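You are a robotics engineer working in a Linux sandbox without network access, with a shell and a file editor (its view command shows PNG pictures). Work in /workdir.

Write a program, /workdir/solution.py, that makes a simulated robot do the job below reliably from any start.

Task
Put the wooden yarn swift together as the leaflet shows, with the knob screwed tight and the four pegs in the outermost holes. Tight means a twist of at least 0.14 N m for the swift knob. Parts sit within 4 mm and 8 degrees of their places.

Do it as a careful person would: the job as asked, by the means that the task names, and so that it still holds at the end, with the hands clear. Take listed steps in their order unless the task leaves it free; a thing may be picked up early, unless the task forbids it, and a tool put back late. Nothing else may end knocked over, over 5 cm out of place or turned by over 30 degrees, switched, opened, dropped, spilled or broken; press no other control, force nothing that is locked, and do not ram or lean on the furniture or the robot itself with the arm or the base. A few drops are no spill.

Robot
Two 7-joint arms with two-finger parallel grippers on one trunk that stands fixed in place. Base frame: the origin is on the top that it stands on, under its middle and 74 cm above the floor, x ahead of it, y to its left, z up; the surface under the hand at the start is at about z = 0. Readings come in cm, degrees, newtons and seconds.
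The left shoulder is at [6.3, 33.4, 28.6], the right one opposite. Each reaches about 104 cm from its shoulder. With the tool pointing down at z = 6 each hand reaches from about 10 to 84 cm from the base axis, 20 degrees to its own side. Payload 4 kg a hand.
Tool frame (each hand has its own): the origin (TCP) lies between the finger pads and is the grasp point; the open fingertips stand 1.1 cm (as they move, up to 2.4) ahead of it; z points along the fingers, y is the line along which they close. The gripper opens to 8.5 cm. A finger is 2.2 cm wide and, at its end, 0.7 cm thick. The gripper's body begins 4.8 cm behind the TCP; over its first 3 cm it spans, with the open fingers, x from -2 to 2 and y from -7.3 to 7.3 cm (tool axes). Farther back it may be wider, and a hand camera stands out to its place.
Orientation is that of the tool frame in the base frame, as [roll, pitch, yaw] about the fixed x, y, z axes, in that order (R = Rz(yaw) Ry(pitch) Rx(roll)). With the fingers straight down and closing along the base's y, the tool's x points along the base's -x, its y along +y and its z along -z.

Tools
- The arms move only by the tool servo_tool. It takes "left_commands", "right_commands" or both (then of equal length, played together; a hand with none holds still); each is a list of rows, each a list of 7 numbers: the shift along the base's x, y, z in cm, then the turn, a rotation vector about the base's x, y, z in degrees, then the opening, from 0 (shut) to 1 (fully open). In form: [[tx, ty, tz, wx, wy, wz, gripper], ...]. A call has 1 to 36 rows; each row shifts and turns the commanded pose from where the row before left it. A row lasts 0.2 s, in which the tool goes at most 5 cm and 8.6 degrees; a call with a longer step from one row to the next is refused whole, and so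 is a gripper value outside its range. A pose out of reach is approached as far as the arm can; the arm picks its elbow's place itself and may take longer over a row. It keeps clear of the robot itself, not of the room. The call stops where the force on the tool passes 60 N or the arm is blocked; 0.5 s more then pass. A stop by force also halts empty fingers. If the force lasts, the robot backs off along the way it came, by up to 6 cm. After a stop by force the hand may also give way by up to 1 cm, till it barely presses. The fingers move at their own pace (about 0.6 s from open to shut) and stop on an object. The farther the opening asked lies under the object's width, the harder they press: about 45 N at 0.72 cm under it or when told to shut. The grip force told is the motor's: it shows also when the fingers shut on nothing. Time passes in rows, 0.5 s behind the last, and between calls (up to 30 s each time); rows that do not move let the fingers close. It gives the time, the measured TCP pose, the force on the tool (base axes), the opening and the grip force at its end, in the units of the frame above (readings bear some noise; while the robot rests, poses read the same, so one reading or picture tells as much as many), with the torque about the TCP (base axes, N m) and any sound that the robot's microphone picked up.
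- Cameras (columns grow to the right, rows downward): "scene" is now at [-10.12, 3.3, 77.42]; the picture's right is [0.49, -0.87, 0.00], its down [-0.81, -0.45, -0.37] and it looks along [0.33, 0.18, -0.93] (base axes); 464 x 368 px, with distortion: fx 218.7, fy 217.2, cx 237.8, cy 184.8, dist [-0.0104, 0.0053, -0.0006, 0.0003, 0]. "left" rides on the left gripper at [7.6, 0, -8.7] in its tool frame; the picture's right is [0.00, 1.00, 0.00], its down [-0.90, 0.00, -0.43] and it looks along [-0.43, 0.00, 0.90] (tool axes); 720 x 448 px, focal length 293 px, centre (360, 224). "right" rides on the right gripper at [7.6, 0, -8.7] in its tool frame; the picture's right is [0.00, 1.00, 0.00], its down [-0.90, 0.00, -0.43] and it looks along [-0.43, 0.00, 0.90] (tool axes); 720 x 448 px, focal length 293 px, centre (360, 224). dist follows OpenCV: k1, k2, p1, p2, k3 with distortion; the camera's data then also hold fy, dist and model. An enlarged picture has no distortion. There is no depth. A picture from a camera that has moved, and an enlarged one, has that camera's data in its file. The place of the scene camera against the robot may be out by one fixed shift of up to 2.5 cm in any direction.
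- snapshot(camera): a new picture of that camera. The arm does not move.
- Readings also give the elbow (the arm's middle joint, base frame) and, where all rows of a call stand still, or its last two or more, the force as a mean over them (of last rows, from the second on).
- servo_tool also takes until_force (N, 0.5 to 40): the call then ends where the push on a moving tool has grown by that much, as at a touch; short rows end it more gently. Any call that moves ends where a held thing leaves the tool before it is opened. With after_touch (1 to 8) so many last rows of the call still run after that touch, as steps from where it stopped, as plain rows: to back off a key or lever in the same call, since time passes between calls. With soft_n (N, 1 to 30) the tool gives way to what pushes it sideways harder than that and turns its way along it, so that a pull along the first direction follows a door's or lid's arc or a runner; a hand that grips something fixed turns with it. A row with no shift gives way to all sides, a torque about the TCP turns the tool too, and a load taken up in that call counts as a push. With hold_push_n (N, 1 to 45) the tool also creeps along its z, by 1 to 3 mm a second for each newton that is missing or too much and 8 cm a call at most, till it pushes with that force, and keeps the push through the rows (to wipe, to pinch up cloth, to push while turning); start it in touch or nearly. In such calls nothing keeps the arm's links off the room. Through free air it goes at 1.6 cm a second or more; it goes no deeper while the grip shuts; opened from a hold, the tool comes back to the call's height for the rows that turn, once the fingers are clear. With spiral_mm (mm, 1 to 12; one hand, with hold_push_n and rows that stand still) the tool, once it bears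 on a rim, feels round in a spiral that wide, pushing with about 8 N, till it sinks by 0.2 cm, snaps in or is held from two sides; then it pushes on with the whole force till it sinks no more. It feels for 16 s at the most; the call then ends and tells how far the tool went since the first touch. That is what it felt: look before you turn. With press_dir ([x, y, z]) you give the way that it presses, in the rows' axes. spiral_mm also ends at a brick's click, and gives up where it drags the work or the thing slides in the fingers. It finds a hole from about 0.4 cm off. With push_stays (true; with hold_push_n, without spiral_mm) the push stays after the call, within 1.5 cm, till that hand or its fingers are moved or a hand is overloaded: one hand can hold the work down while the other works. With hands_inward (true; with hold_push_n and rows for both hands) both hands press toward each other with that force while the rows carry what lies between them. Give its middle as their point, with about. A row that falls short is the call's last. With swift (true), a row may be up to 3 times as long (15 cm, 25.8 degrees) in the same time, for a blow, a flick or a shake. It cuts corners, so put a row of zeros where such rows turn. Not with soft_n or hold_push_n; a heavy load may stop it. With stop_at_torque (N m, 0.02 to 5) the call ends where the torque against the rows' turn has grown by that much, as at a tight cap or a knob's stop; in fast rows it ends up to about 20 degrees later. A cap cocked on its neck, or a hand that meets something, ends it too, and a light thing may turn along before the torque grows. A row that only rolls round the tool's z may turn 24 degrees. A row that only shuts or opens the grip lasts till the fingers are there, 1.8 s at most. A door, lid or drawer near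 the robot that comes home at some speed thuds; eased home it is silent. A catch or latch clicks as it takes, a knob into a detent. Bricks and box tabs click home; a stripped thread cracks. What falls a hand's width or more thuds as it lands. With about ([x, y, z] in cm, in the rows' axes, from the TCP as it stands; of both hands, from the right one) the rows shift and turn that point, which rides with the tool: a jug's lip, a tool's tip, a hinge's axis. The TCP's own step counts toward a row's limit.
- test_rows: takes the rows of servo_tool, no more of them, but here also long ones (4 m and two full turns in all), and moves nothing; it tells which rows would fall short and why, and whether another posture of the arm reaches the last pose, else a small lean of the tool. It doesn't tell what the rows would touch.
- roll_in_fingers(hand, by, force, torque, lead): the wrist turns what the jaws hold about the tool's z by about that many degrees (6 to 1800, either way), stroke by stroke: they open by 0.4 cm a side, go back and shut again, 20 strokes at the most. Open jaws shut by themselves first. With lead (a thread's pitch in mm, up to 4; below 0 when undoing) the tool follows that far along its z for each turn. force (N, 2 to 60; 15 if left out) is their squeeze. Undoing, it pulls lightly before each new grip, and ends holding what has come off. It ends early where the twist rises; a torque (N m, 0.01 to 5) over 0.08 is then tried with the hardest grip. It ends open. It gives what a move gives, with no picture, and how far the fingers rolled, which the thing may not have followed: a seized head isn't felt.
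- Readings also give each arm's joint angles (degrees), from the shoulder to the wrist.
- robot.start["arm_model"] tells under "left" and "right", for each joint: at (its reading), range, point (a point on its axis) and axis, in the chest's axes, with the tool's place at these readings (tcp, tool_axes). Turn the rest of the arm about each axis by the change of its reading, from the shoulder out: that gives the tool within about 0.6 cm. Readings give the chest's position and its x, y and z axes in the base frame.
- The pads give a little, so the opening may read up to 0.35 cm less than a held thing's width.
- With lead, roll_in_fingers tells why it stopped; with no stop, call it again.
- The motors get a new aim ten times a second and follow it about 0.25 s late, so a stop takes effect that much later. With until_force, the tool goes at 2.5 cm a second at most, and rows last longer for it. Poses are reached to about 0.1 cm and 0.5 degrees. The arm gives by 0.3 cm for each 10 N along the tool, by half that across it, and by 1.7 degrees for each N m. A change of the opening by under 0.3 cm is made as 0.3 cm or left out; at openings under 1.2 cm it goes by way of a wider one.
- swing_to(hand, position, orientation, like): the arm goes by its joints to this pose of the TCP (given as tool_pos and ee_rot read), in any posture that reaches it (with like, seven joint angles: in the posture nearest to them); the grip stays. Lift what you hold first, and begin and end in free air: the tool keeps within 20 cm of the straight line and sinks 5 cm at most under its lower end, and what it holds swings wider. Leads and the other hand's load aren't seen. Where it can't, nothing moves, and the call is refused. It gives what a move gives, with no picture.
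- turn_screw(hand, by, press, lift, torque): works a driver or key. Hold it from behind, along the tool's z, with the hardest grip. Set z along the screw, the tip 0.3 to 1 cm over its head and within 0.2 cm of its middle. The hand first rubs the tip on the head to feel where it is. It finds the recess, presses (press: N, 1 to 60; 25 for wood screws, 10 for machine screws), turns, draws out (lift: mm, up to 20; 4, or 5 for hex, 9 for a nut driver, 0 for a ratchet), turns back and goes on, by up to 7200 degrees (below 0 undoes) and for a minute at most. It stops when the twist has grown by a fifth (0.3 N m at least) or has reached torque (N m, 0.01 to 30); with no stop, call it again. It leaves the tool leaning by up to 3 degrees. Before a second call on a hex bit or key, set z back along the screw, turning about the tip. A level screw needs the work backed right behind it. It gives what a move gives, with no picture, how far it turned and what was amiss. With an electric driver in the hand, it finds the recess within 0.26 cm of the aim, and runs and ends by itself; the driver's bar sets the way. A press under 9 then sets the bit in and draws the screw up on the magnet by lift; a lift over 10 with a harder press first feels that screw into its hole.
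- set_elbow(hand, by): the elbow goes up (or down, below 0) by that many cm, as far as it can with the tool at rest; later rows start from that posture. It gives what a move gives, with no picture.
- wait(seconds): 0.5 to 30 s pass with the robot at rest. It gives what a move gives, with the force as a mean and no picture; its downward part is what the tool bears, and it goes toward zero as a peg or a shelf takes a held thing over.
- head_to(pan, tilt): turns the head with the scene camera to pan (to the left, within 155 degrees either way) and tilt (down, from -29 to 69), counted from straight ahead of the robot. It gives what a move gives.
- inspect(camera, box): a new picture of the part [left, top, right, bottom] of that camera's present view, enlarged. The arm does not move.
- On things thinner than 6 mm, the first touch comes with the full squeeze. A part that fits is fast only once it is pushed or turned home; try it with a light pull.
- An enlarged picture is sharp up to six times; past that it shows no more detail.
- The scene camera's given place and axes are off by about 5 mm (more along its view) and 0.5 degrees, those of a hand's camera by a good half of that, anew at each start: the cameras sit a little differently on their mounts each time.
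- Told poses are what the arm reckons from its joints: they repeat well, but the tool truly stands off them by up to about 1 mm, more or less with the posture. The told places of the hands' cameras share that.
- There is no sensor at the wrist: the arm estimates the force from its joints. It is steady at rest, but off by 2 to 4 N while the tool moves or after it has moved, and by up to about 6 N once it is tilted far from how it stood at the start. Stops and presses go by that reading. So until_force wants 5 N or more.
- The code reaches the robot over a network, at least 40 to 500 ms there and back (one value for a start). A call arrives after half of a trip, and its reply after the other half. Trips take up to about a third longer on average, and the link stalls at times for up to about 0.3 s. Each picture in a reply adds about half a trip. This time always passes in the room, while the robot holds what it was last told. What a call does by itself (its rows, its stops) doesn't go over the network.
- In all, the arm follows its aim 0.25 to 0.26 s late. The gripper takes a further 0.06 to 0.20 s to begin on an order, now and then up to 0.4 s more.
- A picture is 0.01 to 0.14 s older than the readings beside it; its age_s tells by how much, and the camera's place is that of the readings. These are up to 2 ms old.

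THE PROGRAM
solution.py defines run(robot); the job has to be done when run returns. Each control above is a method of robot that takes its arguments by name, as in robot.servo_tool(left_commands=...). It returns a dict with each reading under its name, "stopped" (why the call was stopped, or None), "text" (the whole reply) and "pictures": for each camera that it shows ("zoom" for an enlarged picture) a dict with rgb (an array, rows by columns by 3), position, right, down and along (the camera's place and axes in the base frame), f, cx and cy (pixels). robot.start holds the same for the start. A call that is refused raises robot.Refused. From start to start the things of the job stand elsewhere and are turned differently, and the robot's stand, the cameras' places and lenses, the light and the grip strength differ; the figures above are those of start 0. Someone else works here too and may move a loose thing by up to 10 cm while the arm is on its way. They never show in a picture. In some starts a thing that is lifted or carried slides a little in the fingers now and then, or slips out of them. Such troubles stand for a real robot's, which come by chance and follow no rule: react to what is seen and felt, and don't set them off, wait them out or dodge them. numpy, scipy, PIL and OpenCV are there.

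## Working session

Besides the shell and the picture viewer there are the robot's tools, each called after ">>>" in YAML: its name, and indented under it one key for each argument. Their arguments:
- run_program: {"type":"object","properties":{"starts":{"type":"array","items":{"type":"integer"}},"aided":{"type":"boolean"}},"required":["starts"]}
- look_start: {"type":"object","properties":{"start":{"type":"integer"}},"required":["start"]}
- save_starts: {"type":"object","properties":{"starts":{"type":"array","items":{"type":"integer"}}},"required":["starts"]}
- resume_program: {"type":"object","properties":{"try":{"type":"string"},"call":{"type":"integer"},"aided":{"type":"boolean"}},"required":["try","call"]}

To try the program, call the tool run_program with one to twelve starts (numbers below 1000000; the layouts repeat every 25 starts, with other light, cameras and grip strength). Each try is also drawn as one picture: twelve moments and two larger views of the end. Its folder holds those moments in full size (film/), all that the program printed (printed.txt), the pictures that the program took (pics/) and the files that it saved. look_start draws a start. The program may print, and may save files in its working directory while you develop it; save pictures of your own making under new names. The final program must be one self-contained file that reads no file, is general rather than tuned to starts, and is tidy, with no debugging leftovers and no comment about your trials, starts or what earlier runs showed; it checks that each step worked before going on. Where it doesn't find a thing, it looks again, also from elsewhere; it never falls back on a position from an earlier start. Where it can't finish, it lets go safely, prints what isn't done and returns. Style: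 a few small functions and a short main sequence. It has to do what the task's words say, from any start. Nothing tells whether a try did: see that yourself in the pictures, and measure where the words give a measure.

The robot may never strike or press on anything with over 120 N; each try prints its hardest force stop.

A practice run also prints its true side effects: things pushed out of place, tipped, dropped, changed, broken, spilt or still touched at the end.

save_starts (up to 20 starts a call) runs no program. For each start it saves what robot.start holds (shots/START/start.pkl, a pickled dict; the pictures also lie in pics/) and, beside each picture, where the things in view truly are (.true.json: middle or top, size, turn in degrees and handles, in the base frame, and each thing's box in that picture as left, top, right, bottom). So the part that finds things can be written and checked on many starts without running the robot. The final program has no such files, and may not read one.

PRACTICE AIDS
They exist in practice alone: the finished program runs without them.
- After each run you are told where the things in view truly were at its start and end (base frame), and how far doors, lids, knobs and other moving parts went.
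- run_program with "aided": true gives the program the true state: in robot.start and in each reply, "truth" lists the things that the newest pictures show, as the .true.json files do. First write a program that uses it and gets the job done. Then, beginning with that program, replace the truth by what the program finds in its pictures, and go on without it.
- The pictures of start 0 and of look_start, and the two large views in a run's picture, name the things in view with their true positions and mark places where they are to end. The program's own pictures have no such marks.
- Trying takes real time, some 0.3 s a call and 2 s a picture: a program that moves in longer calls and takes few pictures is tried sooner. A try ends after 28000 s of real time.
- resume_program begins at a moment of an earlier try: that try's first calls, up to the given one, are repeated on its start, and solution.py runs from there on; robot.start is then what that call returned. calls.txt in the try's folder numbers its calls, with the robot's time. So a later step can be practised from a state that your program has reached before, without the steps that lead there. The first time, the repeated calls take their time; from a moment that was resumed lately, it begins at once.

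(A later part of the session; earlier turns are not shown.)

```bash
cd /workdir; ls; wc -l src/*; cat build.sh; cat src/a_base.py src/a_dev.py
```

```text
__pycache__
build.sh
dev.py
dig.sh
e.py
ed.py
exp.py
kin.py
lib0.py
mkres.py
mont.py
pics
reg.py
res.sh
resume.py
runs
shots
solution.py
src
src_old1
src_old2
start0
t1.py
t2.py
t3.py
t4.py
t5.py
t6.py
t7.py
t8.py
   83 src/a_base.py
   28 src/a_dev.py
  118 src/b_view.py
  290 src/c_shapes.py
  181 src/d_hand.py
   50 src/e_plan.py
  460 src/f_job.py
 1210 total
#!/bin/bash
cd /workdir
if [ "$1" = final ]; then cat src/*.py | grep -v '# DEV$' | cat -s | python3 -c "
import sys,re
s=sys.stdin.read()
s=re.sub(r'\n\n(?=(def |class |@dataclass|# -----))','\n\n\n',s)
s=re.sub(r'watch\((self\.robot\.\w+\(.*?\))\)\[',r'\1[',s)
print(s.rstrip())" > solution.py
else cat src/*.py $1 > solution.py; fi
python3 -m py_compile solution.py
"""Puts the tabletop yarn swift together.  Lengths are in cm, angles in degrees, all in the base frame."""
import re
from contextlib import suppress
from dataclasses import dataclass

import cv2
import numpy as np
from scipy.ndimage import grey_erosion
from scipy.optimize import least_squares
from scipy.spatial.transform import Rotation

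UP = np.array([0., 0., 1.])


class Trouble(Exception):
    """A step did not go as it should."""


def toward(heading):
    return np.array([np.cos(np.radians(heading)), np.sin(np.radians(heading)), 0.])


def bearing(vector):
    return np.degrees(np.arctan2(vector[1], vector[0]))


def wrap(angle, period=360):
    return (angle + period / 2) % period - period / 2


def at_height(point, z):
    return np.array([point[0], point[1], z], float)


def turn(rotvec):
    return Rotation.from_rotvec(rotvec, degrees=True).as_matrix()


def attitude(heading, lean):
    """The tool pointing down, its wrist leaning toward the heading and its camera on the far side."""
    return turn([0, 0, heading]) @ turn([0, lean, 0]) @ np.diag([-1., 1., -1.])


@dataclass
class Pose:
    at: np.ndarray
    axes: np.ndarray

    def place(self, points):
        return self.at + np.asarray(points, float) @ self.axes.T

    def local(self, points):
        return (np.asarray(points, float) - self.at) @ self.axes

    def __matmul__(self, other):
        return Pose(self.place(other.at), self.axes @ other.axes)

    def inverse(self):
        return Pose(self.local(np.zeros(3)), self.axes.T)

    def shifted(self, by):
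        return Pose(self.at + by, self.axes)

    def turned(self, rotvec):
        """Turned about its own axes."""
        return Pose(self.at, self.axes @ turn(rotvec))

    @property
    def yaw(self):
        return bearing(self.axes[:, 0])

    @property
    def tilt(self):
        return np.degrees(np.arccos(np.clip(self.axes[2, 2], -1, 1)))


def spin_between(start, end):
    return Rotation.from_matrix(end.axes @ start.axes.T).as_rotvec(degrees=True)


def level(at, yaw=0.):
    return Pose(np.array(at, float), turn([0, 0, yaw]))


LOG = open('log.txt', 'w') if 'NOLOG' not in globals() else None  # DEV
np.set_printoptions(precision=2, suppress=True, linewidth=220)  # DEV
TRUTH = []  # DEV
def note(*a): print(*a, file=LOG, flush=True)  # DEV
def trail(h, tag=''): note('      .', h.side[0], tag[:5], h.reply['clock'], h.reading('tool_pos'), 'q', np.rint(h.reading('joint angles')), 'F', h.reading('wrist_force'), 'w', h.reading('width'), h.reply['stopped'] or '', *[(k, v) for k, v in h.reply.items() if 'out of' in k or 'sound' in k or 'hear' in k])  # DEV
def watch(r): TRUTH[:] = r.get('truth') or []; return r  # DEV
def true(name, pose): ts = [t for t in TRUTH if name.split()[-1] in t['name']]; return '' if not ts else '| true %s yaw %s tilt %s z %s' % tuple(min(ts, key=lambda t: np.linalg.norm(pose.at[:2] - t['centre'][:2]))[k] for k in ('centre', 'yaw', 'tilt', 'foot_top_z'))  # DEV
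def tell(tag, part, pose, *a): note(tag, part.name, pose.at, 'yaw %.1f tilt %.1f' % (pose.yaw, pose.tilt), *[np.round(v, 2) for v in a], true(part.name, pose))  # DEV
SHOTS = []  # DEV
def overlay(part, views, guess, slack, pose):  # DEV
    if LOG is None: return  # DEV
    import pickle  # DEV
    n = len(SHOTS); SHOTS.append(0); ims = []  # DEV
    for view in views:  # DEV
        im = np.ascontiguousarray(view.picture['rgb'][..., ::-1]); ims.append(im)  # DEV
        for p in view.pixel(pose.place(part.edges(pose.local(view.eye))[:, :3])):  # DEV
            if abs(p).max() < 3000: cv2.circle(im, tuple(np.int32(np.rint(p * 16)).tolist()), 10, (255, 255, 0), -1, cv2.LINE_AA, 4)  # DEV
    cv2.imwrite('ov%03d.jpg' % n, np.vstack([cv2.resize(im, (720, 448)) for im in ims])); note('      (ov%03d)' % n)  # DEV
    pickle.dump((part.name, [({**v.picture, 'rgb': cv2.imencode('.jpg', v.picture['rgb'], [1, 97])[1]}, v.mount, v.cast) for v in views], guess.at, guess.axes, slack, pose.at, pose.axes, list(TRUTH)), open('ov%03d.pkl' % n, 'wb'))  # DEV
DROPS = {}  # DEV  part name -> rows of carrying after which the fingers open
def drop_hook(hand, rows):  # DEV
    if hand.load is None or hand.load.name not in DROPS: return rows  # DEV
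    n = DROPS[hand.load.name].pop(0)  # DEV
    if n >= len(rows): DROPS[hand.load.name].insert(0, n - len(rows)); return rows  # DEV
    if not DROPS[hand.load.name]: del DROPS[hand.load.name]  # DEV
    note('   DROPPING', hand.load.name); g = min(1, (hand.reading('width') + 1.) / 8.5)  # DEV
    return rows[:n] + [r[:6] + [float(g)] for r in (rows[n:n + 2] + [[0.] * 7] * 3)] + [[0.] * 7] * 5  # DEV
```

```bash
cd /workdir; cat src/f_job.py
```

```text
# ---------------------------------------------------------------- gripping and fitting

# How far a fit may shift (x, y, z) and turn (about x, y, z) a part from its guess.
FLAT = [.25, .25, .03, .1, .1, 1]
ASKEW = [.4, .4, .5, 2, 4, 1]
NEAR = [.5, .5, .03, .1, .1, 1.5]
HELD = [.5, .08, .4, .3, 3, .3]
HELD_PEG = [.2, .08, .6, .3, 1.5, .3]


def tips_at(point, heading, lean):
    """The tool with the lowest corner of its fingertips at the point's height and its pads round that spot."""
    above = 2.3 * np.cos(np.radians(lean)) + 1.1 * abs(np.sin(np.radians(lean)))
    return tool(point + lean / 50 * toward(heading) + above * UP, heading, lean)


def headings(best, spread=90):
    return sorted(range(int(best) - spread, int(best) + spread + 1, 15), key=lambda heading: abs(heading - best))


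def fitting_grips(part, pose):
    """The grips from which a part can be fitted, the best first, as (its pose turned to suit, the tool's pose)."""
    if isinstance(part, Lying):
        yield pose, tips_at(pose.place([max(.7, part.length / 2 - 1), 0, .15]), pose.yaw, 50)
    elif part is FOOT:
        for lean in 0, 15:
            yield from ((pose, tips_at(pose.at + 5.1 * UP, heading, lean)) for heading in headings(45))
    elif isinstance(part, Bar):
        for turned in sorted((pose, pose.turned([0, 0, 180])), key=lambda p: abs(p.yaw - 20)):
            if abs(turned.yaw) < 120:
                yield turned, tool(turned.place([3.8 + part.width / 4, 0, 0]) + 2.85 * UP, turned.yaw, 22)
    else:
        tips = {COLLAR: .25, WASHER: -.45 if pose.at[2] > 2.5 else .1, KNOB: .4, PEG: 6.}[part]
        for lean in {KNOB: [0], PEG: [15, 25]}.get(part, [37, 25, 15]):
            for heading in headings(10 if part is KNOB else 45, 120):
                yield pose.turned([0, 0, heading - pose.yaw]), tips_at(pose.at + tips * UP, heading, lean)


def other_grips(part, pose):
    """Grips that only serve to lay a part elsewhere."""
    if isinstance(part, Lying):
        for lean in 0, 20, -20, 35:
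            for along in 0, .3, -.2:
                for heading in pose.yaw, pose.yaw + 180:
                    yield pose, tips_at(pose.place([along * part.length, 0, .15]), heading, lean)
    elif part in (COLLAR, WASHER, KNOB):
        for lean in 0, 15, 25, 37, -15:
            for heading in headings(10, 180):
                yield pose.turned([0, 0, heading - pose.yaw]), tips_at(pose.at + .2 * UP, heading, lean)


def peck(hand, goal, tries=14):
    """Lowers the load gently to the goal; where it catches, it is lifted a little and tried beside that spot."""
    for k in range(tries):
        aim = goal.shifted(.035 * np.sqrt(k) * toward(137.5 * k))
        if k:
            hand.carry(Pose(at_height(aim.at, hand.load_pose().at[2] + .3), aim.axes))
        if not hand.carry(aim, step=.1, touch=5):
            note('   pecks', k)  # DEV
            return True
    return False


def set_down(hand, pose):
    hand.carry(pose.shifted((2.2 if hand.load is PEG else 1) * UP), step=2)
    if hand.load is PEG:
        peck(hand, pose.shifted(.2 * UP))
    else:
        hand.carry(pose.shifted(-.1 * UP), step=.2, touch=10)
    hand.release()


def line_up(hand, mark, pose, height, aside):
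    """Holds the load beside the mark it goes to and measures both in one picture; returns it and the mark's pose."""
    hand.carry(pose.shifted(height * UP + aside))
    view = hand.look((hand.load_pose().place(hand.load.height / 2 * UP) + pose.place(mark.height * UP)) / 2)
    hand.held = view.tool.inverse() @ sight(hand.load, view, view.tool @ hand.held, HELD_PEG if hand.load is PEG else HELD)
    return view, level(at_height(sight(mark, view, pose, [.4, .4, .02, .1, .1, .1]).at, pose.at[2]), pose.yaw)


def spot(part, views, heights, askew=False, allowed=None):
    """Where the views show such a part resting at one of the heights, as (score, pose), the surest first."""
    yaws = [0] if isinstance(part, Round) else range(-90, 90, 2) if isinstance(part, Bar) else range(-180, 180, 5)
    stances = [level([0, 0, z], yaw) for z in heights for yaw in yaws]
    proposals = search(part, views, (views[0].eye + views[1].eye) / 2, 28, stances, 3 if isinstance(part, Bar) else 6, allowed)
    note('   proposals', part.name, [(round(float(s), 2), p.at) for s, p in proposals])  # DEV
    found = []
    for score, guess in proposals:
        if score > max(.15, .6 * proposals[0][0]):
            flat = refind(part, views, guess, FLAT)
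            tilted = refind(part, views, guess, ASKEW) if askew else flat
            found.append(tilted if tilted[0] > flat[0] + .08 else flat)
    return [(score, pose) for score, pose in sorted(found, key=lambda fit: -fit[0]) if score > SURE]


# ---------------------------------------------------------------- the job

@dataclass(eq=False)
class Step:
    """A part, and its place in the swift's frame, whose x runs along the foot."""
    part: object
    place: Pose


STEPS = [Step(FOOT, level([0, 0, 0])), Step(CROSS_FOOT, level([0, 0, 0], 90)),
         Step(COLLAR, level([0, 0, 2.2])), Step(WASHER, level([0, 0, 4.4])),
         Step(LOWER_ARM, level([0, 0, 4.9])), Step(UPPER_ARM, level([0, 0, 4.9], 90)), Step(KNOB, level([0, 0, 6.8])),
         *(Step(PEG, level(PEG_REACH * toward(angle) + 5.1 * UP)) for angle in (180, -90, 90, 0))]
MATE = {CROSS_FOOT: FOOT, UPPER_ARM: LOWER_ARM}
TRIES = 5
MIDDLE, RACK = (26, 15, -10), (29, -12, 15)
ZONES = {'left': [(28, 50, 18), (27, 33, 0), MIDDLE, (36, 42, 0)],
         'right': [RACK, MIDDLE, (22, 0, 30), (14, 15, -20), (22, 24, -20)]}
LAID_OUT = {FOOT: [0], COLLAR: [2.1, 0], WASHER: [2.9, 2.1, 0], KNOB: [2.1, 0], PEG: [.5]}
LEDGES = [0, .8, 2.2, 4.4, 6.7]


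class Bench:
    """The two hands, and what is known of the things on the mat."""

    def __init__(self, robot):
        self.left, self.right = Hand(robot, 'left'), Hand(robot, 'right')
        self.leaflet = self.site = self.swift = self.source = None
        self.done, self.spare_pegs, self.views = [], [], []
        self.upset = False

    def hand_for(self, part):
        return self.left if part in (CROSS_FOOT, LOWER_ARM, UPPER_ARM) else self.right

    def look_round(self):
        """Checks the cameras, finds the leaflet and picks the site where the swift's arms have the most room."""
        for hand in self.left, self.right:
            hand.move(Pose(at_height(hand.pose.at, 39), hand.pose.axes))
        for hand in self.left, self.right:
            hand.swing(UNFOLD[hand.side])
        views = self.left.survey()
        self.left.rest()
        views += self.right.survey()
        score, self.leaflet = search(LEAFLET, views, [42, 15], 36, [level([0, 0, 0], a) for a in range(-45, 45)])[0]
        tell('found', LEAFLET, self.leaflet, score)  # DEV
        gap = room(self.leaflet, np.array([26., 15.5, 5.]))
        self.site = self.swift = level([np.clip(gap + 4, 16, 18), 15.5, 0], -90)

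    def find(self, part):
        """A part of that kind that is not yet fitted, as (its shape the way it lies, its pose)."""
        def loose(spots):
            return np.linalg.norm((spots - self.swift.at)[..., :2], axis=-1) > (1.5 if self.done else -1)

        hand, seen = self.hand_for(part), []
        for zone in [MIDDLE] * (part is FOOT) + ZONES[hand.side]:
            self.views = hand.look_over(*zone)
            if zone is RACK:
                self.spare_pegs = [pose for _, pose in spot(PEG, self.views, LAID_OUT[PEG])]
            if part is PEG:
                found = self.spare_pegs
            else:
                heights = LAID_OUT.get(part, [.8, 0]) + LEDGES * self.upset
                found = [pose for _, pose in spot(part, self.views, set(heights), self.upset, loose)]
            for pose in found:
                if right_way_up(part, self.views, pose):
                    return part, pose
            if part in FALLEN:
                seen += [(*fit, self.views) for fit in spot(FALLEN[part], self.views, [0, 1, 2.1], True, loose)]
            if any(score > .75 for score, _, _ in seen):
                break
        if not seen:
            raise Trouble(f'the {part.name} is nowhere to be seen')
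        _, pose, self.views = max(seen, key=lambda fit: fit[0])
        return FALLEN[part], pose

    def obstacles(self, taken):
        """Points on the leaflet and on the parts other than the one at `taken`."""
        face = [[LEAFLET.slope * z, y, z] for z in range(0, 27, 2) for y in range(-21, 22, 2)]
        things = [(step.part, self.swift @ step.place) for step in self.done] + [(PEG, pose) for pose in self.spare_pegs]
        return np.vstack([self.leaflet.place(face)] + [pose.place(part.bulk()) for part, pose in things
                                                       if np.linalg.norm((pose.at - taken.at)[:2]) > 1])

    def free_spot(self):
        """A bare place on the mat between the swift's arms and the right hand."""
        def bare(at):
            return max(looks(view.colours(grid(at, 6, .5)), 'green').mean() for view in self.views)

        spots = [self.site.at + [x, y, 0] for x, y in ((11.5, -11.5), (15, -14), (18, -20), (20, -27))]
        return level(max(spots, key=lambda at: min(bare(at), .95)), -45)

    def take(self, part, pose, grips):
        """Takes a part with the first grip that is clear and in reach; tells whether there was one."""
        hand, span = self.hand_for(part), STUD.width if part is FOOT else part.width
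        opening, points = span + 1.8, self.obstacles(pose)
        for pose, goal in grips(part, pose):
            if min(clearance(goal.shifted(z * UP), opening, points) for z in (0, 3, 6)) > .5 and hand.reaches(*hand.route(goal)):
                break
        else:
            return False
        note('   grip', part.name, 'heading %.0f lean %.0f' % (heading_of(goal), 180 - goal.tilt), grips.__name__)  # DEV
        hand.opening = opening
        hand.travel(goal.shifted(4.5 * UP))
        self.source = sight(part, hand.look(), pose, NEAR)
        goal = self.source @ pose.inverse() @ goal
        hand.move(goal.shifted(4 * UP))
        if hand.move(goal, step=.5, touch=10) and hand.pose.at[2] > goal.at[2] + .6:
            raise Trouble(f'the fingers met something above the {part.name}')
        if abs(hand.grip(0) - span) > .5:
            raise Trouble(f'the fingers missed the {part.name}')
        hand.take_hold(part, self.source)
        return True

    def pick_up(self, part, seen=None):
        """Takes a part so that it can be fitted, if need be by way of a free spot; returns the hand."""
        hand, (shape, pose) = self.hand_for(part), (part, seen) if seen else self.find(part)
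        if not self.take(shape, pose, fitting_grips):
            if not self.take(shape, pose, other_grips):
                raise Trouble(f'the {shape.name} is out of reach')
            pose = self.free_spot() if shape is not part else level(self.free_spot().at, 10)
            hand.travel(hand.tool_for(pose.shifted(2 * UP)))
            set_down(hand, pose)
            if not self.take(shape, pose, fitting_grips):
                raise Trouble(f'the {shape.name} is out of reach')
        if shape is FALLEN[PEG]:
            hand.load, hand.held = PEG, hand.held @ shape.frame
            self.source = self.source @ shape.frame
            self.roll_upright(hand)
        elif shape is not part:
            self.tip_over(hand)
            raise Trouble(f'the {part.name} lay on its side')
        return hand

    def roll_upright(self, hand):
        """Half a turn of the slanting tool about its own axis brings a lying peg's tenon down."""
        high, way = Pose(at_height(hand.pose.at, 27), hand.pose.axes), np.sign(heading_of(hand.pose) - SEAM + 180)
        hand.move(high, *(high.turned([0, 0, way * angle]) for angle in (90, 180)))

    def tip_over(self, hand):
        """Turns a ring that lay on its side most of the way up and lets it drop flat."""
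        pose = self.free_spot().shifted(5 * UP)
        hand.travel(hand.tool_for(pose))
        hand.carry(pose.turned([0, -60, 0]))
        hand.move(hand.pose.shifted(-8 * UP), step=.3, touch=6)
        hand.release()

    def place_foot(self, step, seen):
        """Lifts the foot by its stud to the site."""
        pose = seen or self.find(FOOT)[1]
        if not self.take(FOOT, level(pose.at, wrap(pose.yaw - self.site.yaw, 180) + self.site.yaw), fitting_grips):
            raise Trouble('the foot is out of reach')
        self.right.carry(self.source.shifted(.8 * UP), step=1)
        set_down(self.right, self.site)
        self.swift = self.site

    def thread_on(self, step, seen):
        """Takes a part to the stud and lowers it on to its seat."""
        part, place = step.part, self.swift @ step.place
        hand = self.pick_up(part, seen)
        if isinstance(part, Bar):
            yaw, aside = place.yaw, 3.6 * toward(place.yaw + 90)
            hand.carry(*plan_carry(part, hand.load_pose(), level(place.at + aside, yaw), self.leaflet))
        else:
            yaw, aside = 0, 3.2 * toward(0)
            hand.travel(hand.tool_for(level(at_height(place.at + aside, CARRY_HEIGHT), yaw)))
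        seat, recess = place.at[2], part.height / 2 * (part in MATE)
        for _ in range(3):
            view, base = line_up(hand, STUD, level(at_height(place.at, 0), yaw), STUD.height + 2, aside)
            if part in MATE:
                mate = sight(MATE[part], view, level(at_height(base.at, seat), yaw - 90), [.03, .03, .03, .1, .1, 2])
                base = level(base.at, mate.yaw + 90)
            hand.carry(base.shifted((STUD.height + 1.5) * UP), step=1.5)
            hand.carry(base.shifted((STUD.height + .4 - recess) * UP), step=1.5)
            if peck(hand, base.shifted(max(STUD.height - 1.6 - recess, seat + .1) * UP)):
                if not hand.carry(base.shifted(min(seat + 2.6, hand.load_pose().at[2]) * UP), step=.3, touch=8):
                    hand.carry(base.shifted((seat - .1) * UP), step=.15, touch=8)
            note('   left %.2f' % (hand.load_pose().at[2] - seat))  # DEV
            if hand.load_pose().at[2] < seat + .7:
                return hand.release()
            hand.carry(base.shifted((STUD.height + 2) * UP), step=1)
        raise Trouble(f'the {part.name} does not go on')

    def start_knob(self):
        """Sets the knob on the stud's tip, gripped from straight above."""
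        hand, base, aside = self.pick_up(KNOB), level(self.swift.at, 45), 1.8 * toward(45)
        hand.travel(hand.tool_for(base.shifted(11 * UP + aside)))
        base = line_up(hand, STUD, base, STUD.height + 1.5, aside)[1]
        hand.held = Pose(hand.held.at, hand.pose.axes.T @ base.axes)
        for z in 1., .4:
            hand.carry(base.shifted((STUD.height + z) * UP))
        for _ in range(3):
            if hand.load_pose().at[2] > STUD.height + .15:
                hand.carry(base.shifted((STUD.height - 1) * UP), step=.08, touch=5)
        note('   knob touch', hand.load_pose().at)  # DEV
        hand.load = None

    def screw_knob(self, step, seen):
        """Screws the knob down while the left fingertips keep the foot from turning along."""
        hand, other = self.right, self.left
        if seen:
            hand.opening = KNOB.width + 1.8
            hand.travel(tips_at(seen.at + 4 * UP, 45, 0))
            hand.move(tips_at(seen.at + .4 * UP, 45, 0), step=.5, touch=10)
        else:
            self.start_knob()
        axes = attitude(self.swift.yaw + 110, 42)
        brace = Pose(self.swift.place([-11.5, 2.45, 1.8]) - axes @ [1.1, .7, 2.4], axes)
        before = brace.shifted(2 * toward(self.swift.yaw + 110) + UP)
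        other.opening = 0
        other.travel(before)
        other.move(brace, step=.5)
        stopped = ''
        for _ in range(6):
            stopped = stopped or hand.call('roll_in_fingers', hand=hand.side, by=1800, force=20, torque=.25, lead=1.25)
        note('   roll', hand.reply.get('fingers rolled'), stopped)  # DEV
        hand.pose, hand.opening = hand.measured(), KNOB.width + 1.8
        hand.move(hand.pose.shifted(6 * UP), step=1)
        other.move(before)
        other.rest()
        hand.move(hand.pose.shifted(4 * UP))
        hand.swing(tool([22, 8, 22], 20, 10))
        if 'rose to the torque' not in stopped:
            raise Trouble(stopped or 'it does not get tight')

    def insert_peg(self, step, seen):
        """Takes a peg to its hole; a peg that misses tips the loose arm and meets its stop early."""
        self.right.clear_height = 20.5
        hand, place = self.pick_up(PEG, seen), self.swift @ step.place
        hand.move(hand.pose.shifted(2.5 * UP), step=1)
        via = (place.at + self.swift.at) / 2 if place.at[1] < self.swift.at[1] - 9 else self.swift.at
        via, points = at_height(via, max(CARRY_HEIGHT, hand.load_pose().at[2])), self.obstacles(place)
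        about = 180 if hand.held.axes[0, 2] < 0 else 0  # a peg picked up from lying is held with the camera underneath
        for heading in headings(np.interp(place.at[1], [15, 33], [30, -60]) + about, 105):
            hole, aside = level(place.at + PEG.tenon * UP, heading), 2 * toward(heading)
            path = [hand.tool_for(p) for p in (level(via, heading), hole.shifted(3 * UP + aside))]
            low = hand.tool_for(hole.shifted(-3 * UP))
            if min(clearance(p, 3.4, points) for p in (path[-1], low)) > .7 and hand.reaches(*hand.route(*path), low):
                break
        else:
            raise Trouble('the hole is out of reach')
        hand.travel(*path)
        for k in range(10):
            hole = line_up(hand, PEG_HOLE, hole, 1.5, aside)[1]
            aim = hole.shifted(.06 * np.sqrt(max(0, k - 1)) * toward(137.5 * k))
            for z in 1., .35:
                hand.carry(aim.shifted(z * UP), step=1)
            note('   peg aim error', 10 * (hand.load_pose().at - aim.at)[:2])  # DEV
            hand.carry(aim.shifted(-2.4 * UP), step=.12, touch=5)
            note('   peg depth %.2f' % hand.load_pose().at[2], 10 * (hand.load_pose().at - aim.at)[:2])  # DEV
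            if hand.load_pose().at[2] < hole.at[2] - 2.1:
                hand.carry(aim.shifted(-PEG.tenon * UP), step=.3)
                return hand.release()
            hand.carry(aim.shifted(1.5 * UP), step=.5)
        raise Trouble('the peg does not go in')

    def look_at_place(self, step):
        """The pose of the step's part if it is at or just over its place, and whether it sits there."""
        part, place = step.part, self.swift @ step.place
        hand = self.hand_for(part)
        views = hand.look_over(*(MIDDLE if part is not PEG else (max(place.at[0] + 5, 14), min(place.at[1], 24), -20)))
        hand.rest()
        slack = {PEG: [.5, .5, .3, 4, 4, .1], FOOT: NEAR}.get(part, [.4, .4, .7, .3, .3, 3 if isinstance(part, Bar) else .1])
        score, pose = refind(part, views, place, slack)
        if score < SURE:
            return None, False
        proud, limit, yaw = pose.at[2] - place.at[2], .55, self.swift.yaw
        if part is KNOB:
            arm = refind(UPPER_ARM, views, self.swift @ level([0, 0, 4.9], 90), [.4, .4, .3, .1, .1, 4])[1]
            proud, limit, yaw = proud - (arm.at[2] - 4.9), .25, arm.yaw - 90
        elif isinstance(part, Bar):
            yaw = pose.yaw - step.place.yaw
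        elif part is PEG:
            yaw += wrap(bearing(pose.at - self.swift.at) - bearing(place.at - self.swift.at))
        note('   proud %.2f tilt %.1f' % (proud, pose.tilt))  # DEV
        seated = proud < limit and pose.tilt < 5
        if seated:
            self.swift = level(self.swift.at if part is PEG else at_height(pose.at, 0), yaw)
        return pose, seated

    def find_swift(self):
        """Finds the swift anew by its uppermost bar; while it has no arms, it is taken back to the site."""
        top = [step for step in self.done if isinstance(step.part, Bar)][-1]
        for zone in ZONES['right'][1:]:
            views = self.right.look_over(*zone)
            fit = refind(top.part, views, self.swift @ top.place, NEAR)
            fits = [fit] if fit[0] > SURE else spot(top.part, views, [top.place.at[2]])
            if fits:
                break
        else:
            raise Trouble('the swift is nowhere to be seen')
        pose = min((pose for _, pose in fits), key=lambda pose: np.linalg.norm(pose.at - self.swift.at))
        turned = wrap(pose.yaw - self.swift.yaw, 90 if top.part in MATE else 180)
        self.swift = level(at_height(pose.at, 0), self.swift.yaw + turned)
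        away = self.site.inverse() @ self.swift
        if top.part in (FOOT, CROSS_FOOT) and (np.linalg.norm(away.at) > 2 or abs(away.yaw) > 8):
            self.attempt(STEPS[0], self.swift)
        self.right.rest()

    def put_back(self, hand):
        if hand is self.left:
            hand.carry(*plan_carry(hand.load, hand.load_pose(), self.source, self.leaflet))
        elif hand.load is not FOOT:
            hand.travel(hand.tool_for(self.source.shifted(3 * UP)))
        set_down(hand, self.source)

    def let_go(self):
        """Puts back what is still held, or else sets it down where it is, and takes the hands away."""
        for hand in self.right, self.left:
            with suppress(Trouble):
                if hand.load:
                    self.put_back(hand)
            with suppress(Trouble):
                if hand.load:
                    hand.move(hand.pose.shifted(-hand.load_pose().at[2] * UP), step=.5, touch=8)
            with suppress(Trouble):
                if hand.load or hand.pose.at[2] < hand.clear_height - 1:
                    hand.release()
                hand.rest()

    def attempt(self, step, seen):
        """One go at a step; `seen` is the part's pose if it is known. Tells whether all went smoothly."""
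        fit = {FOOT: self.place_foot, KNOB: self.screw_knob, PEG: self.insert_peg}.get(step.part, self.thread_on)
        note('==', step.part.name)  # DEV
        try:
            fit(step, seen)
        except Trouble as trouble:
            print(f'{step.part.name}: {trouble}')
            note('TROUBLE', trouble)  # DEV
            self.let_go()
            return False
        return True

    def see_to(self, step):
        """Gets a part to its place, trying again until a look shows it sitting there."""
        seen = None
        for earlier in range(TRIES):
            self.upset = earlier > 0
            smooth = self.attempt(step, seen)
            seen, seated = self.look_at_place(step)
            if seated and (smooth or step.part is not KNOB):
                return self.done.append(step)
            note('NOT SEATED')  # DEV
            if self.done:
                self.find_swift()
        raise Trouble(f'the {step.part.name} is not in its place')

    def check_pegs(self):
        """Puts in again any peg that has not stayed in its hole."""
        for step in self.done[-4:-1]:
            if not self.look_at_place(step)[1]:
                self.done.remove(step)
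                self.see_to(step)


def run(robot):
    bench = Bench(robot)
    try:
        bench.look_round()
        for step in STEPS:
            bench.see_to(step)
        bench.check_pegs()
        print('The swift is together.')
    except Trouble as trouble:
        bench.let_go()
        print(f'Stopped: {trouble}. Not done:', ', '.join(step.part.name for step in STEPS if step not in bench.done))
```

```bash
cd /workdir; cat src/b_view.py src/c_shapes.py
```

```text
# ---------------------------------------------------------------- pictures

CAMERA = Pose(np.array([7.64, 0, -8.7]), turn([0, -25.47, 0]) @ turn([0, 0, 90]))

OPEN_FINGER = np.array([(0, 448), (0, 405), (70, 360), (130, 355), (228, 266), (258, 266), (264, 320), (222, 405),
                        (232, 440), (285, 420), (360, 420), (360, 448)])


class View:
    """A hand camera's picture; `mount` corrects the told place and axes, `cast` the colours."""

    def __init__(self, picture, mount, cast):
        self.picture, self.cast = picture, cast  # DEV
        self.tint = np.float32(tint(picture) - cast)
        self.f, self.middle = picture['f'], np.array([picture['cx'], picture['cy']])
        axes = Rotation.from_matrix(np.column_stack([picture[k] for k in ('right', 'down', 'along')])).as_matrix()
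        self.told = Pose(np.array(picture['position']), axes)
        self.tool = self.told @ CAMERA.inverse()
        self.remount(mount)

    def remount(self, mount):
        self.mount = mount  # DEV
        self.eye, self.axes = self.told.place(mount[:3]), self.told.axes @ turn(mount[3:])

    def without_fingers(self):
        """Blanks the wide-open fingers in a whole picture."""
        for outline in (OPEN_FINGER, OPEN_FINGER * [-1, 1] + [720, 0]):
            cv2.fillPoly(self.tint, [np.int32(outline)], (np.nan,) * 3)
        return self

    def pixel(self, points):
        d = (np.asarray(points, float) - self.eye) @ self.axes
        return self.middle + self.f * d[..., :2] / np.maximum(d[..., 2:], 1e-3)

    def on_level(self, pixels, z):
        xy = (np.asarray(pixels, float) - self.middle) / self.f
        ray = np.concatenate([xy, np.ones_like(xy[..., :1])], -1) @ self.axes.T
        return self.eye + ray * (z - self.eye[2]) / ray[..., 2:]

    def colours(self, points):
        """The colours at a 2-D array of points; NaN outside the picture."""
        return self.sample(self.pixel(points))

    def sample(self, pixels):
        return cv2.remap(self.tint, np.float32(pixels), None, cv2.INTER_LINEAR, borderValue=(np.nan,) * 3)


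def grid(centre, half, step):
    """A level square of points round the centre, indexed [x, y]."""
    ticks = np.arange(-round(half / step), round(half / step) + 1) * step
    x, y = np.meshgrid(ticks, ticks, indexing='ij')
    return np.asarray(centre, float) + np.stack([x, y, 0 * x], -1)


def tint(picture):
    """Each pixel's lightness, redness and yellowness, as logarithms."""
    r, g, b = np.moveaxis(np.asarray(picture['rgb'], np.float32) + 8, -1, 0)
    return np.log(np.dstack([(r + g + b) / 3, r / g, g / b]))


def colour_cast(pictures):
    """What to take off the tints so that the green mat gets its known colour."""
    tints = np.concatenate([tint(p)[::4, ::4].reshape(-1, 3) for p in pictures])
    return np.median(tints[tints[:, 1] < -.1], 0) - [0, -.35, .17]


def looks(tints, colour):
    light, red, yellow = np.moveaxis(tints, -1, 0)
    grey = (np.abs(red) < .2) & (yellow < .12)
    return {'any': np.isfinite(light),
            'green': red < -.18,
            'red': red > .28,
            'tan': (red > -.15) & (red < .28) & (yellow > .1) & (yellow < .55) & (light > -.6),
            'white': grey & (light > -.15),
            'black': grey & (light < .3)}[colour]


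def mat_matches(first, second, step=.08, patch=18, reach=12):
    """Pairs of pixels in two views that show the same spot of the mat."""
    points = grid(at_height((first.eye + second.eye) / 2, 0), 26, step)
    flats = [view.colours(points) for view in (first, second)]
    clear = cv2.morphologyEx(np.uint8(looks(flats[0], 'green') & looks(flats[1], 'green')), cv2.MORPH_CLOSE, np.ones((5, 5)))
    clear = cv2.erode(clear, np.ones((2 * (patch + reach) + 1,) * 2), borderValue=0)
    a, b = (np.nan_to_num(flat[..., 0]) for flat in flats)
    a, b = (cv2.GaussianBlur(m, None, 1.) - cv2.GaussianBlur(m, None, 5.) for m in (a, b))
    pairs = []
    for i, j in np.argwhere(clear[::25, ::25]) * 25:
        wide = patch + reach
        score = cv2.matchTemplate(b[i - wide:i + wide + 1, j - wide:j + wide + 1],
                                  a[i - patch:i + patch + 1, j - patch:j + patch + 1], cv2.TM_CCOEFF_NORMED)
        u, v = np.unravel_index(score.argmax(), score.shape)
        if score[u, v] > .6 and 0 < u < 2 * reach and 0 < v < 2 * reach:
            shift = [u - reach + summit(*score[u - 1:u + 2, v]), v - reach + summit(*score[u, v - 1:v + 2]), 0]
            pairs.append([first.pixel(points[i, j]), second.pixel(points[i, j] + step * np.array(shift))])
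    return np.reshape(pairs, (-1, 2, 2))


def summit(before, peak, after):
    """Where a parabola through three evenly spaced values peaks, counted from the middle one."""
    return (after - before) / np.maximum(2 * (2 * peak - before - after), 1e-6)


def calibrate(views):
    """The mount correction that makes the mat's pattern agree between the views."""
    matches = [(a, b, mat_matches(a, b)) for i, a in enumerate(views) for b in views[:i]]

    def misfit(mount):
        for view in views:
            view.remount(mount)
        gaps = [(a.on_level(p[:, 0], 0) - b.on_level(p[:, 1], 0))[:, :2].ravel() for a, b, p in matches]
        return np.concatenate(gaps + [.1 * mount])

    fit = least_squares(misfit, np.zeros(6), loss='soft_l1', f_scale=.05)
    misfit(fit.x)
    calibrate.debug = (np.median(np.abs(fit.fun)), [len(p) for _, _, p in matches])  # DEV
    return fit.x


# ---------------------------------------------------------------- the parts' shapes

def line(start, end, spacing=.4):
    """Points along a straight edge, each followed by the edge's direction."""
    start, end = np.array(start, float), np.array(end, float)
    length = np.linalg.norm(end - start)
    points = np.linspace(start, end, max(3, int(length / spacing)))
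    return np.hstack([points, np.tile((end - start) / length, (len(points), 1))])


def arc(radius, z, x=0., middle=0., spread=180.):
    count = max(4, int(spread / 180 * (20 + 16 * radius)))
    a = np.radians(middle + spread * ((2 * np.arange(count) + 1) / count - 1))
    return np.column_stack([x + radius * np.cos(a), radius * np.sin(a), z + 0 * a, -np.sin(a), np.cos(a), 0 * a])


@dataclass(eq=False)
class Bar:
    """A notched bar along x; the origin is the middle of its underside."""
    name: str
    length: float
    width: float
    height: float
    bores: tuple
    notch_up: bool
    colour = 'red'

    def edges(self, eye):
        a, b, notch = self.length / 2, self.width / 2, self.width / 2 + .5
        found = []
        for side in (-1, 1):
            z = 0 if side * eye[1] > b else self.height
            gap = notch if self.notch_up == (z > 0) else .1
            found += [line([end * gap, side * b, z], [end * (a - .2), side * b, z], .3) for end in (-1, 1)]
            z = 0 if side * eye[0] > a else self.height
            found.append(line([side * a, .2 - b, z], [side * a, b - .2, z], .15))
        for x, radius in self.bores:
            found.append(arc(radius, self.height / 2 if self.notch_up and x == 0 else self.height, x))
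        return np.vstack(found)

    def skin(self):
        return np.vstack([line([.4 - self.length / 2, y, self.height], [self.length / 2 - .4, y, self.height])[:, :3]
                          for y in (.7 - self.width / 2, self.width / 2 - .7)])

    def notch(self):
        """The upper edges of a notch that faces up."""
        b = self.width / 2
        return np.vstack([line([x, .2 - b, self.height], [x, b - .2, self.height], .15) for x in (-b, b)])

    def bulk(self):
        a, b = self.length / 2, self.width / 2
        return np.vstack([line([-a, y, self.height], [a, y, self.height], 1)[:, :3] for y in (-b, 0, b)])


@dataclass(eq=False)
class Round:
    """A turned part about z, with a bore through it or a thinner tenon under it; the origin is at its bottom."""
    name: str
    width: float
    height: float
    colour: str
    bore: float = 0.
    tenon: float = 0.
    tenon_width: float = 0.
    chamfer: float = 0.

    def edges(self, eye):
        radius, low, high = self.width / 2, self.tenon, self.height - self.chamfer
        facing, away = bearing(eye), np.hypot(*eye[:2])
        spread = np.degrees(np.arccos(radius / away)) if away > radius else 0
        found = []
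        if self.chamfer and eye[2] > high:
            found.append(arc(radius - self.chamfer, self.height))
        for z, open_to_view in ((high, eye[2] > high), (low, eye[2] < low)):
            if open_to_view and not self.chamfer:
                found += [arc(radius, z)] + ([arc(self.bore, z)] if self.bore else [])
            elif spread > 30 and not open_to_view:
                found.append(arc(radius, z, middle=facing, spread=spread))
        flanks = [(radius, low, high)] if spread > 50 and high - low > 1 else []
        if self.tenon_width and away > 1.1 * abs(eye[2] - low):
            flanks.append((self.tenon_width / 2, 0, low - .2))
            found.append(arc(self.tenon_width / 2, .1, middle=facing, spread=60))
        for reach, low, high in flanks:
            rims = [reach * toward(facing + side * spread) for side in (-1, 1)]
            found += [line(rim + (low + .2) * UP, rim + (high - .2) * UP, max(.25, (high - low) / 10)) for rim in rims]
        return np.vstack(found)

    def skin(self):
        return arc((self.width / 2 + self.bore) / 2, self.height)[:, :3]

    def bulk(self):
        return np.vstack([arc(self.width / 2, z)[::4, :3] for z in np.arange(self.height, 0, -1)])


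class Lying:
    """A turned part on its side; the origin is under its middle and x points to its top."""

    def __init__(self, part):
        self.part, self.name, self.colour = part, 'fallen ' + part.name, part.colour
        self.length, self.width, self.height = part.height, part.width, part.width
        self.frame = Pose(np.array([-part.height / 2, 0, part.width / 2]), turn([0, 90, 0]))

    def edges(self, eye):
        edges = self.part.edges(self.frame.local(eye))
        return np.hstack([self.frame.place(edges[:, :3]), edges[:, 3:] @ self.frame.axes.T])

    def skin(self):
        return line([-.3 * self.length, 0, self.height], [.4 * self.length, 0, self.height])[:, :3]


class Leaflet:
    """The standing leaflet, seen by its front bottom edge; the origin is that edge's middle and x points into it."""
    name, colour = 'leaflet', 'white'
    length, width, height, slope = 19.3, 42., 0., .36

    def edges(self, eye):
        return line([0, -self.width / 2, 0], [0, self.width / 2, 0])

    def skin(self):
        return np.vstack([line([x, -self.width / 2, 0], [x, self.width / 2, 0])[:, :3] for x in (.5, 1.)])


LEAFLET = Leaflet()
BORE, PEG_REACH = .46, 18.
ARM_BORES = ((0, BORE),) + tuple((side * x, .52) for side in (-1, 1) for x in (10., 14., PEG_REACH))
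FOOT = Bar('swift foot', 26., 4.4, 2.2, (), True)
CROSS_FOOT = Bar('cross foot', 26., 4.4, 2.2, ((0, BORE),), False)
LOWER_ARM = Bar('lower arm', 40., 3.4, 1.8, ARM_BORES, True)
UPPER_ARM = Bar('upper arm', 40., 3.4, 1.8, ARM_BORES, False)
COLLAR = Round('collar', 3.56, 2.2, 'tan', bore=.44)
WASHER = Round('washer', 4.4, .5, 'white', bore=.44)
KNOB = Round('knob', 2.98, 1.8, 'black', bore=.4, tenon=.5)
STUD = Round('stud', .8, 7.8, 'any', tenon=6.5, chamfer=.1)
PEG_HOLE = Round('peg hole', 1.04, 0., 'any')
PEG = Round('peg', 1.6, 10.1, 'tan', tenon=1.6, tenon_width=1., chamfer=.2)
FALLEN = {part: Lying(part) for part in (COLLAR, KNOB, PEG)}


# ---------------------------------------------------------------- finding and measuring

SURE = .45


def edge_field(image, blur=.8):
    """How clearly and which way each spot of an image is an edge, as a complex number with the angle doubled."""
    gx, gy = np.gradient(cv2.GaussianBlur(image, None, blur) * blur, axis=(0, 1))
    return np.nan_to_num((gx + 1j * gy) ** 2).sum(-1) / (np.nan_to_num(gx ** 2 + gy ** 2).sum(-1) + .01 ** 2)


def stamp(image, points, weights, step):
    """The weighted mean of the image over a pattern of points, for each place of the pattern."""
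    cells = np.rint(points[:, :2] / step).astype(int)
    half = np.abs(cells).max(0)
    kernel = np.zeros(2 * half + 1, np.float32)
    np.add.at(kernel, tuple((cells + half).T), weights / len(points))
    return cv2.filter2D(np.float32(image), -1, kernel, borderType=cv2.BORDER_CONSTANT)


def search(part, views, centre, half, stances, count=1, allowed=None):
    """The best places, as (score, pose), where the part's outline and colour show in the views.

    The stances are the heights and attitudes to try, given as poses over the base frame's origin.
    """
    step = .1 if isinstance(part, (Round, Lying)) else .2
    fields, best, which = {}, -1., 0
    for index, stance in enumerate(stances):
        edges = part.edges(stance.local(stance.place(part.height / 2 * UP) + 40 * UP))
        points, along = stance.place(edges[:, :3]), edges[:, 3:] @ stance.axes.T
        z = round(np.median(points[:, 2]), 1)
        if z not in fields:
            flats = [view.colours(grid(at_height(centre, z), half, step)) for view in views]
            seen = np.maximum(sum(np.isfinite(flat[..., 0]) for flat in flats), min(2, len(views)))
            fields[z] = (sum(map(edge_field, flats)) / seen, sum(looks(flat, part.colour) for flat in flats) / seen)
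        field, coloured = fields[z]
        across = -np.exp(2j * np.arctan2(along[:, 1], along[:, 0]))
        score = stamp(field.real, points, across.real, step) + stamp(field.imag, points, across.imag, step)
        score *= stamp(coloured, stance.place(part.skin()), 1., step)
        which, best = np.where(score > best, index, which), np.maximum(score, best)
    spots, found = grid(at_height(centre, 0), half, step), []
    if allowed:
        best[~allowed(spots)] = -1
    for _ in range(count):
        cell = np.unravel_index(best.argmax(), best.shape)
        pose = stances[which[cell]].shifted(spots[cell])
        found.append((best[cell], pose))
        near = np.abs(pose.local(spots))[..., :2] < [getattr(part, 'length', 2 * part.width) / 2, part.width]
        best[near.all(-1)] = -1
    return found


def trace(part, view, pose, reach):
    """For each edge point, the strongest edge across it in the picture: (point, pixel, normal, cm per pixel)."""
    edges = part.edges(pose.local(view.eye))
    points = pose.place(edges[:, :3])
    pixels = view.pixel(points)
    tangent = view.pixel(pose.place(edges[:, :3] + .01 * edges[:, 3:])) - pixels
    normal = tangent[:, ::-1] * [1, -1] / (np.linalg.norm(tangent, axis=1, keepdims=True) + 1e-9)
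    scale = (points - view.eye) @ view.axes[:, 2] / view.f
    stride = np.maximum(reach / scale, 1.5) / 8
    probes = pixels[:, None] + (stride[:, None] * np.arange(-10, 11))[..., None] * normal[:, None]
    profile = sum(view.sample(probes + k * normal[:, None, ::-1] * [1, -1]) for k in (-1, 0, 1)) / 3
    profile *= (.4, 2., 1.) if part.colour == 'red' else (1., 1., .7)
    strength = np.linalg.norm(profile[:, 4:] - profile[:, :-4], axis=-1)
    inside = np.isfinite(strength).all(1) & (scale > 0)
    strength = np.nan_to_num(strength)
    peak = strength.argmax(1)
    rows, mid = np.arange(len(peak)), np.clip(peak, 1, 15)
    offset = stride * (mid - 8 + np.clip(summit(*(strength[rows, mid + k] for k in (-1, 0, 1))), -1, 1))
    good = inside & (peak == mid) & (strength[rows, mid] > .025)
    return [m[good] for m in (edges[:, :3], pixels + offset[:, None] * normal, normal, scale)], inside.sum()


def nudged(part, pose, by):
    """The pose after three shifts and three turns in the part's own axes, the turns about the middle of its top."""
    pivot = part.height * UP
    return pose @ Pose(by[:3] + pivot - turn(by[3:]) @ pivot, turn(by[3:]))


def measure(part, views, guess, slack, start=np.zeros(6)):
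    """Fits the part's edges to the views; returns its pose and the share of the edges in view that agree.

    The slack tells how far each shift and turn may take the pose from the guess.
    """
    def misses(by):
        pose = nudged(part, guess, by * slack)
        return np.concatenate([((view.pixel(pose.place(points)) - pixels) * normal).sum(1) * scale
                               for view, ((points, pixels, normal, scale), _) in zip(views, traces)])

    by = start / slack
    for reach in np.minimum([.3, .15, .1, .06], part.width / 7):
        traces = [trace(part, view, nudged(part, guess, by * slack), reach) for view in views]
        miss = misses(by)
        slope = np.column_stack([(misses(by + .01 * e) - miss) / .01 for e in np.eye(6)])
        noise = 1.2 * np.concatenate([scale for (_, _, _, scale), _ in traces])
        change = np.zeros(6)
        for _ in range(8):
            weighted = slope.T / (1 + (4 * (miss + slope @ change) / reach) ** 2) / noise ** 2
            change = -np.linalg.solve(weighted @ slope + np.eye(6), weighted @ miss + by)
        by = by + change
    agreeing = np.sum(np.abs(misses(by)) < .06)
    return nudged(part, guess, by * slack), agreeing / max(20, sum(total for _, total in traces))


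def edge_scores(part, edges, view, guess, nudges=np.zeros((1, 6))):
    """How well edges of the part lie on those of the picture, for each nudge of the guess."""
    pivot = part.height * UP
    pixels = view.pixel(guess.place(edges[:, :3]))
    along = (view.pixel(guess.place(edges[:, :3] + .01 * edges[:, 3:])) - pixels) @ [1, 1j]
    shown = np.isfinite(view.sample(pixels[None])[0, :, 0])
    if shown.sum() < 10:
        return np.zeros(len(nudges))
    points = (edges[shown, :3] - pivot) @ turn(nudges[:, 3:]).transpose(0, 2, 1) + pivot + nudges[:, None, :3]
    blur = max(.8, .035 * view.f / np.linalg.norm(guess.place(pivot) - view.eye))
    field = edge_field(view.tint, blur)
    found = cv2.remap(np.dstack([field.real, field.imag]), np.float32(view.pixel(guess.place(points))), None, cv2.INTER_LINEAR)
    across = np.exp(-2j * np.angle(along[shown]))
    return (found[..., 0] @ across.real + found[..., 1] @ across.imag) / shown.sum()


def refind(part, views, guess, slack):
    """Measures a part that should be within three times the slack of the guess; returns (score, pose)."""
    def scores(pose, *nudges):
        return np.mean([edge_scores(part, part.edges(pose.local(v.eye)), v, pose, *nudges) for v in views], 0)

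    slack = np.array(slack, float)
    loose = slack >= [.2, .2, .2, 1, 1, 1]
    nudges = np.random.default_rng(0).normal(0, 1.5, (1500 * min(loose.sum(), 4) ** 2, 6)) * slack * loose
    nudges, starts = nudges[np.argsort(-scores(guess, nudges))], [np.zeros(6)]
    while len(nudges) and len(starts) < 6:
        starts.append(nudges[0])
        nudges = nudges[np.linalg.norm((nudges - nudges[0]) / slack, axis=1) > .7]
    fits = [measure(part, views, guess, slack, start) for start in starts]
    score, pose = max((((share + scores(pose)[0]) / 2, pose) for pose, share in fits), key=lambda fit: fit[0])
    tell('   refind', part, pose, score, pose.at - guess.at)  # DEV
    overlay(part, views, guess, slack, pose)  # DEV
    return score, pose


def sight(part, view, guess, slack):
    score, pose = refind(part, [view], guess, slack)
    if score < SURE:
        raise Trouble(f'the {part.name} is not where it was expected')
    return pose


def right_way_up(part, views, pose):
    if not isinstance(part, Bar):
        return True
    return (np.mean([edge_scores(part, part.notch(), view, pose) for view in views]) > .25) == part.notch_up
```

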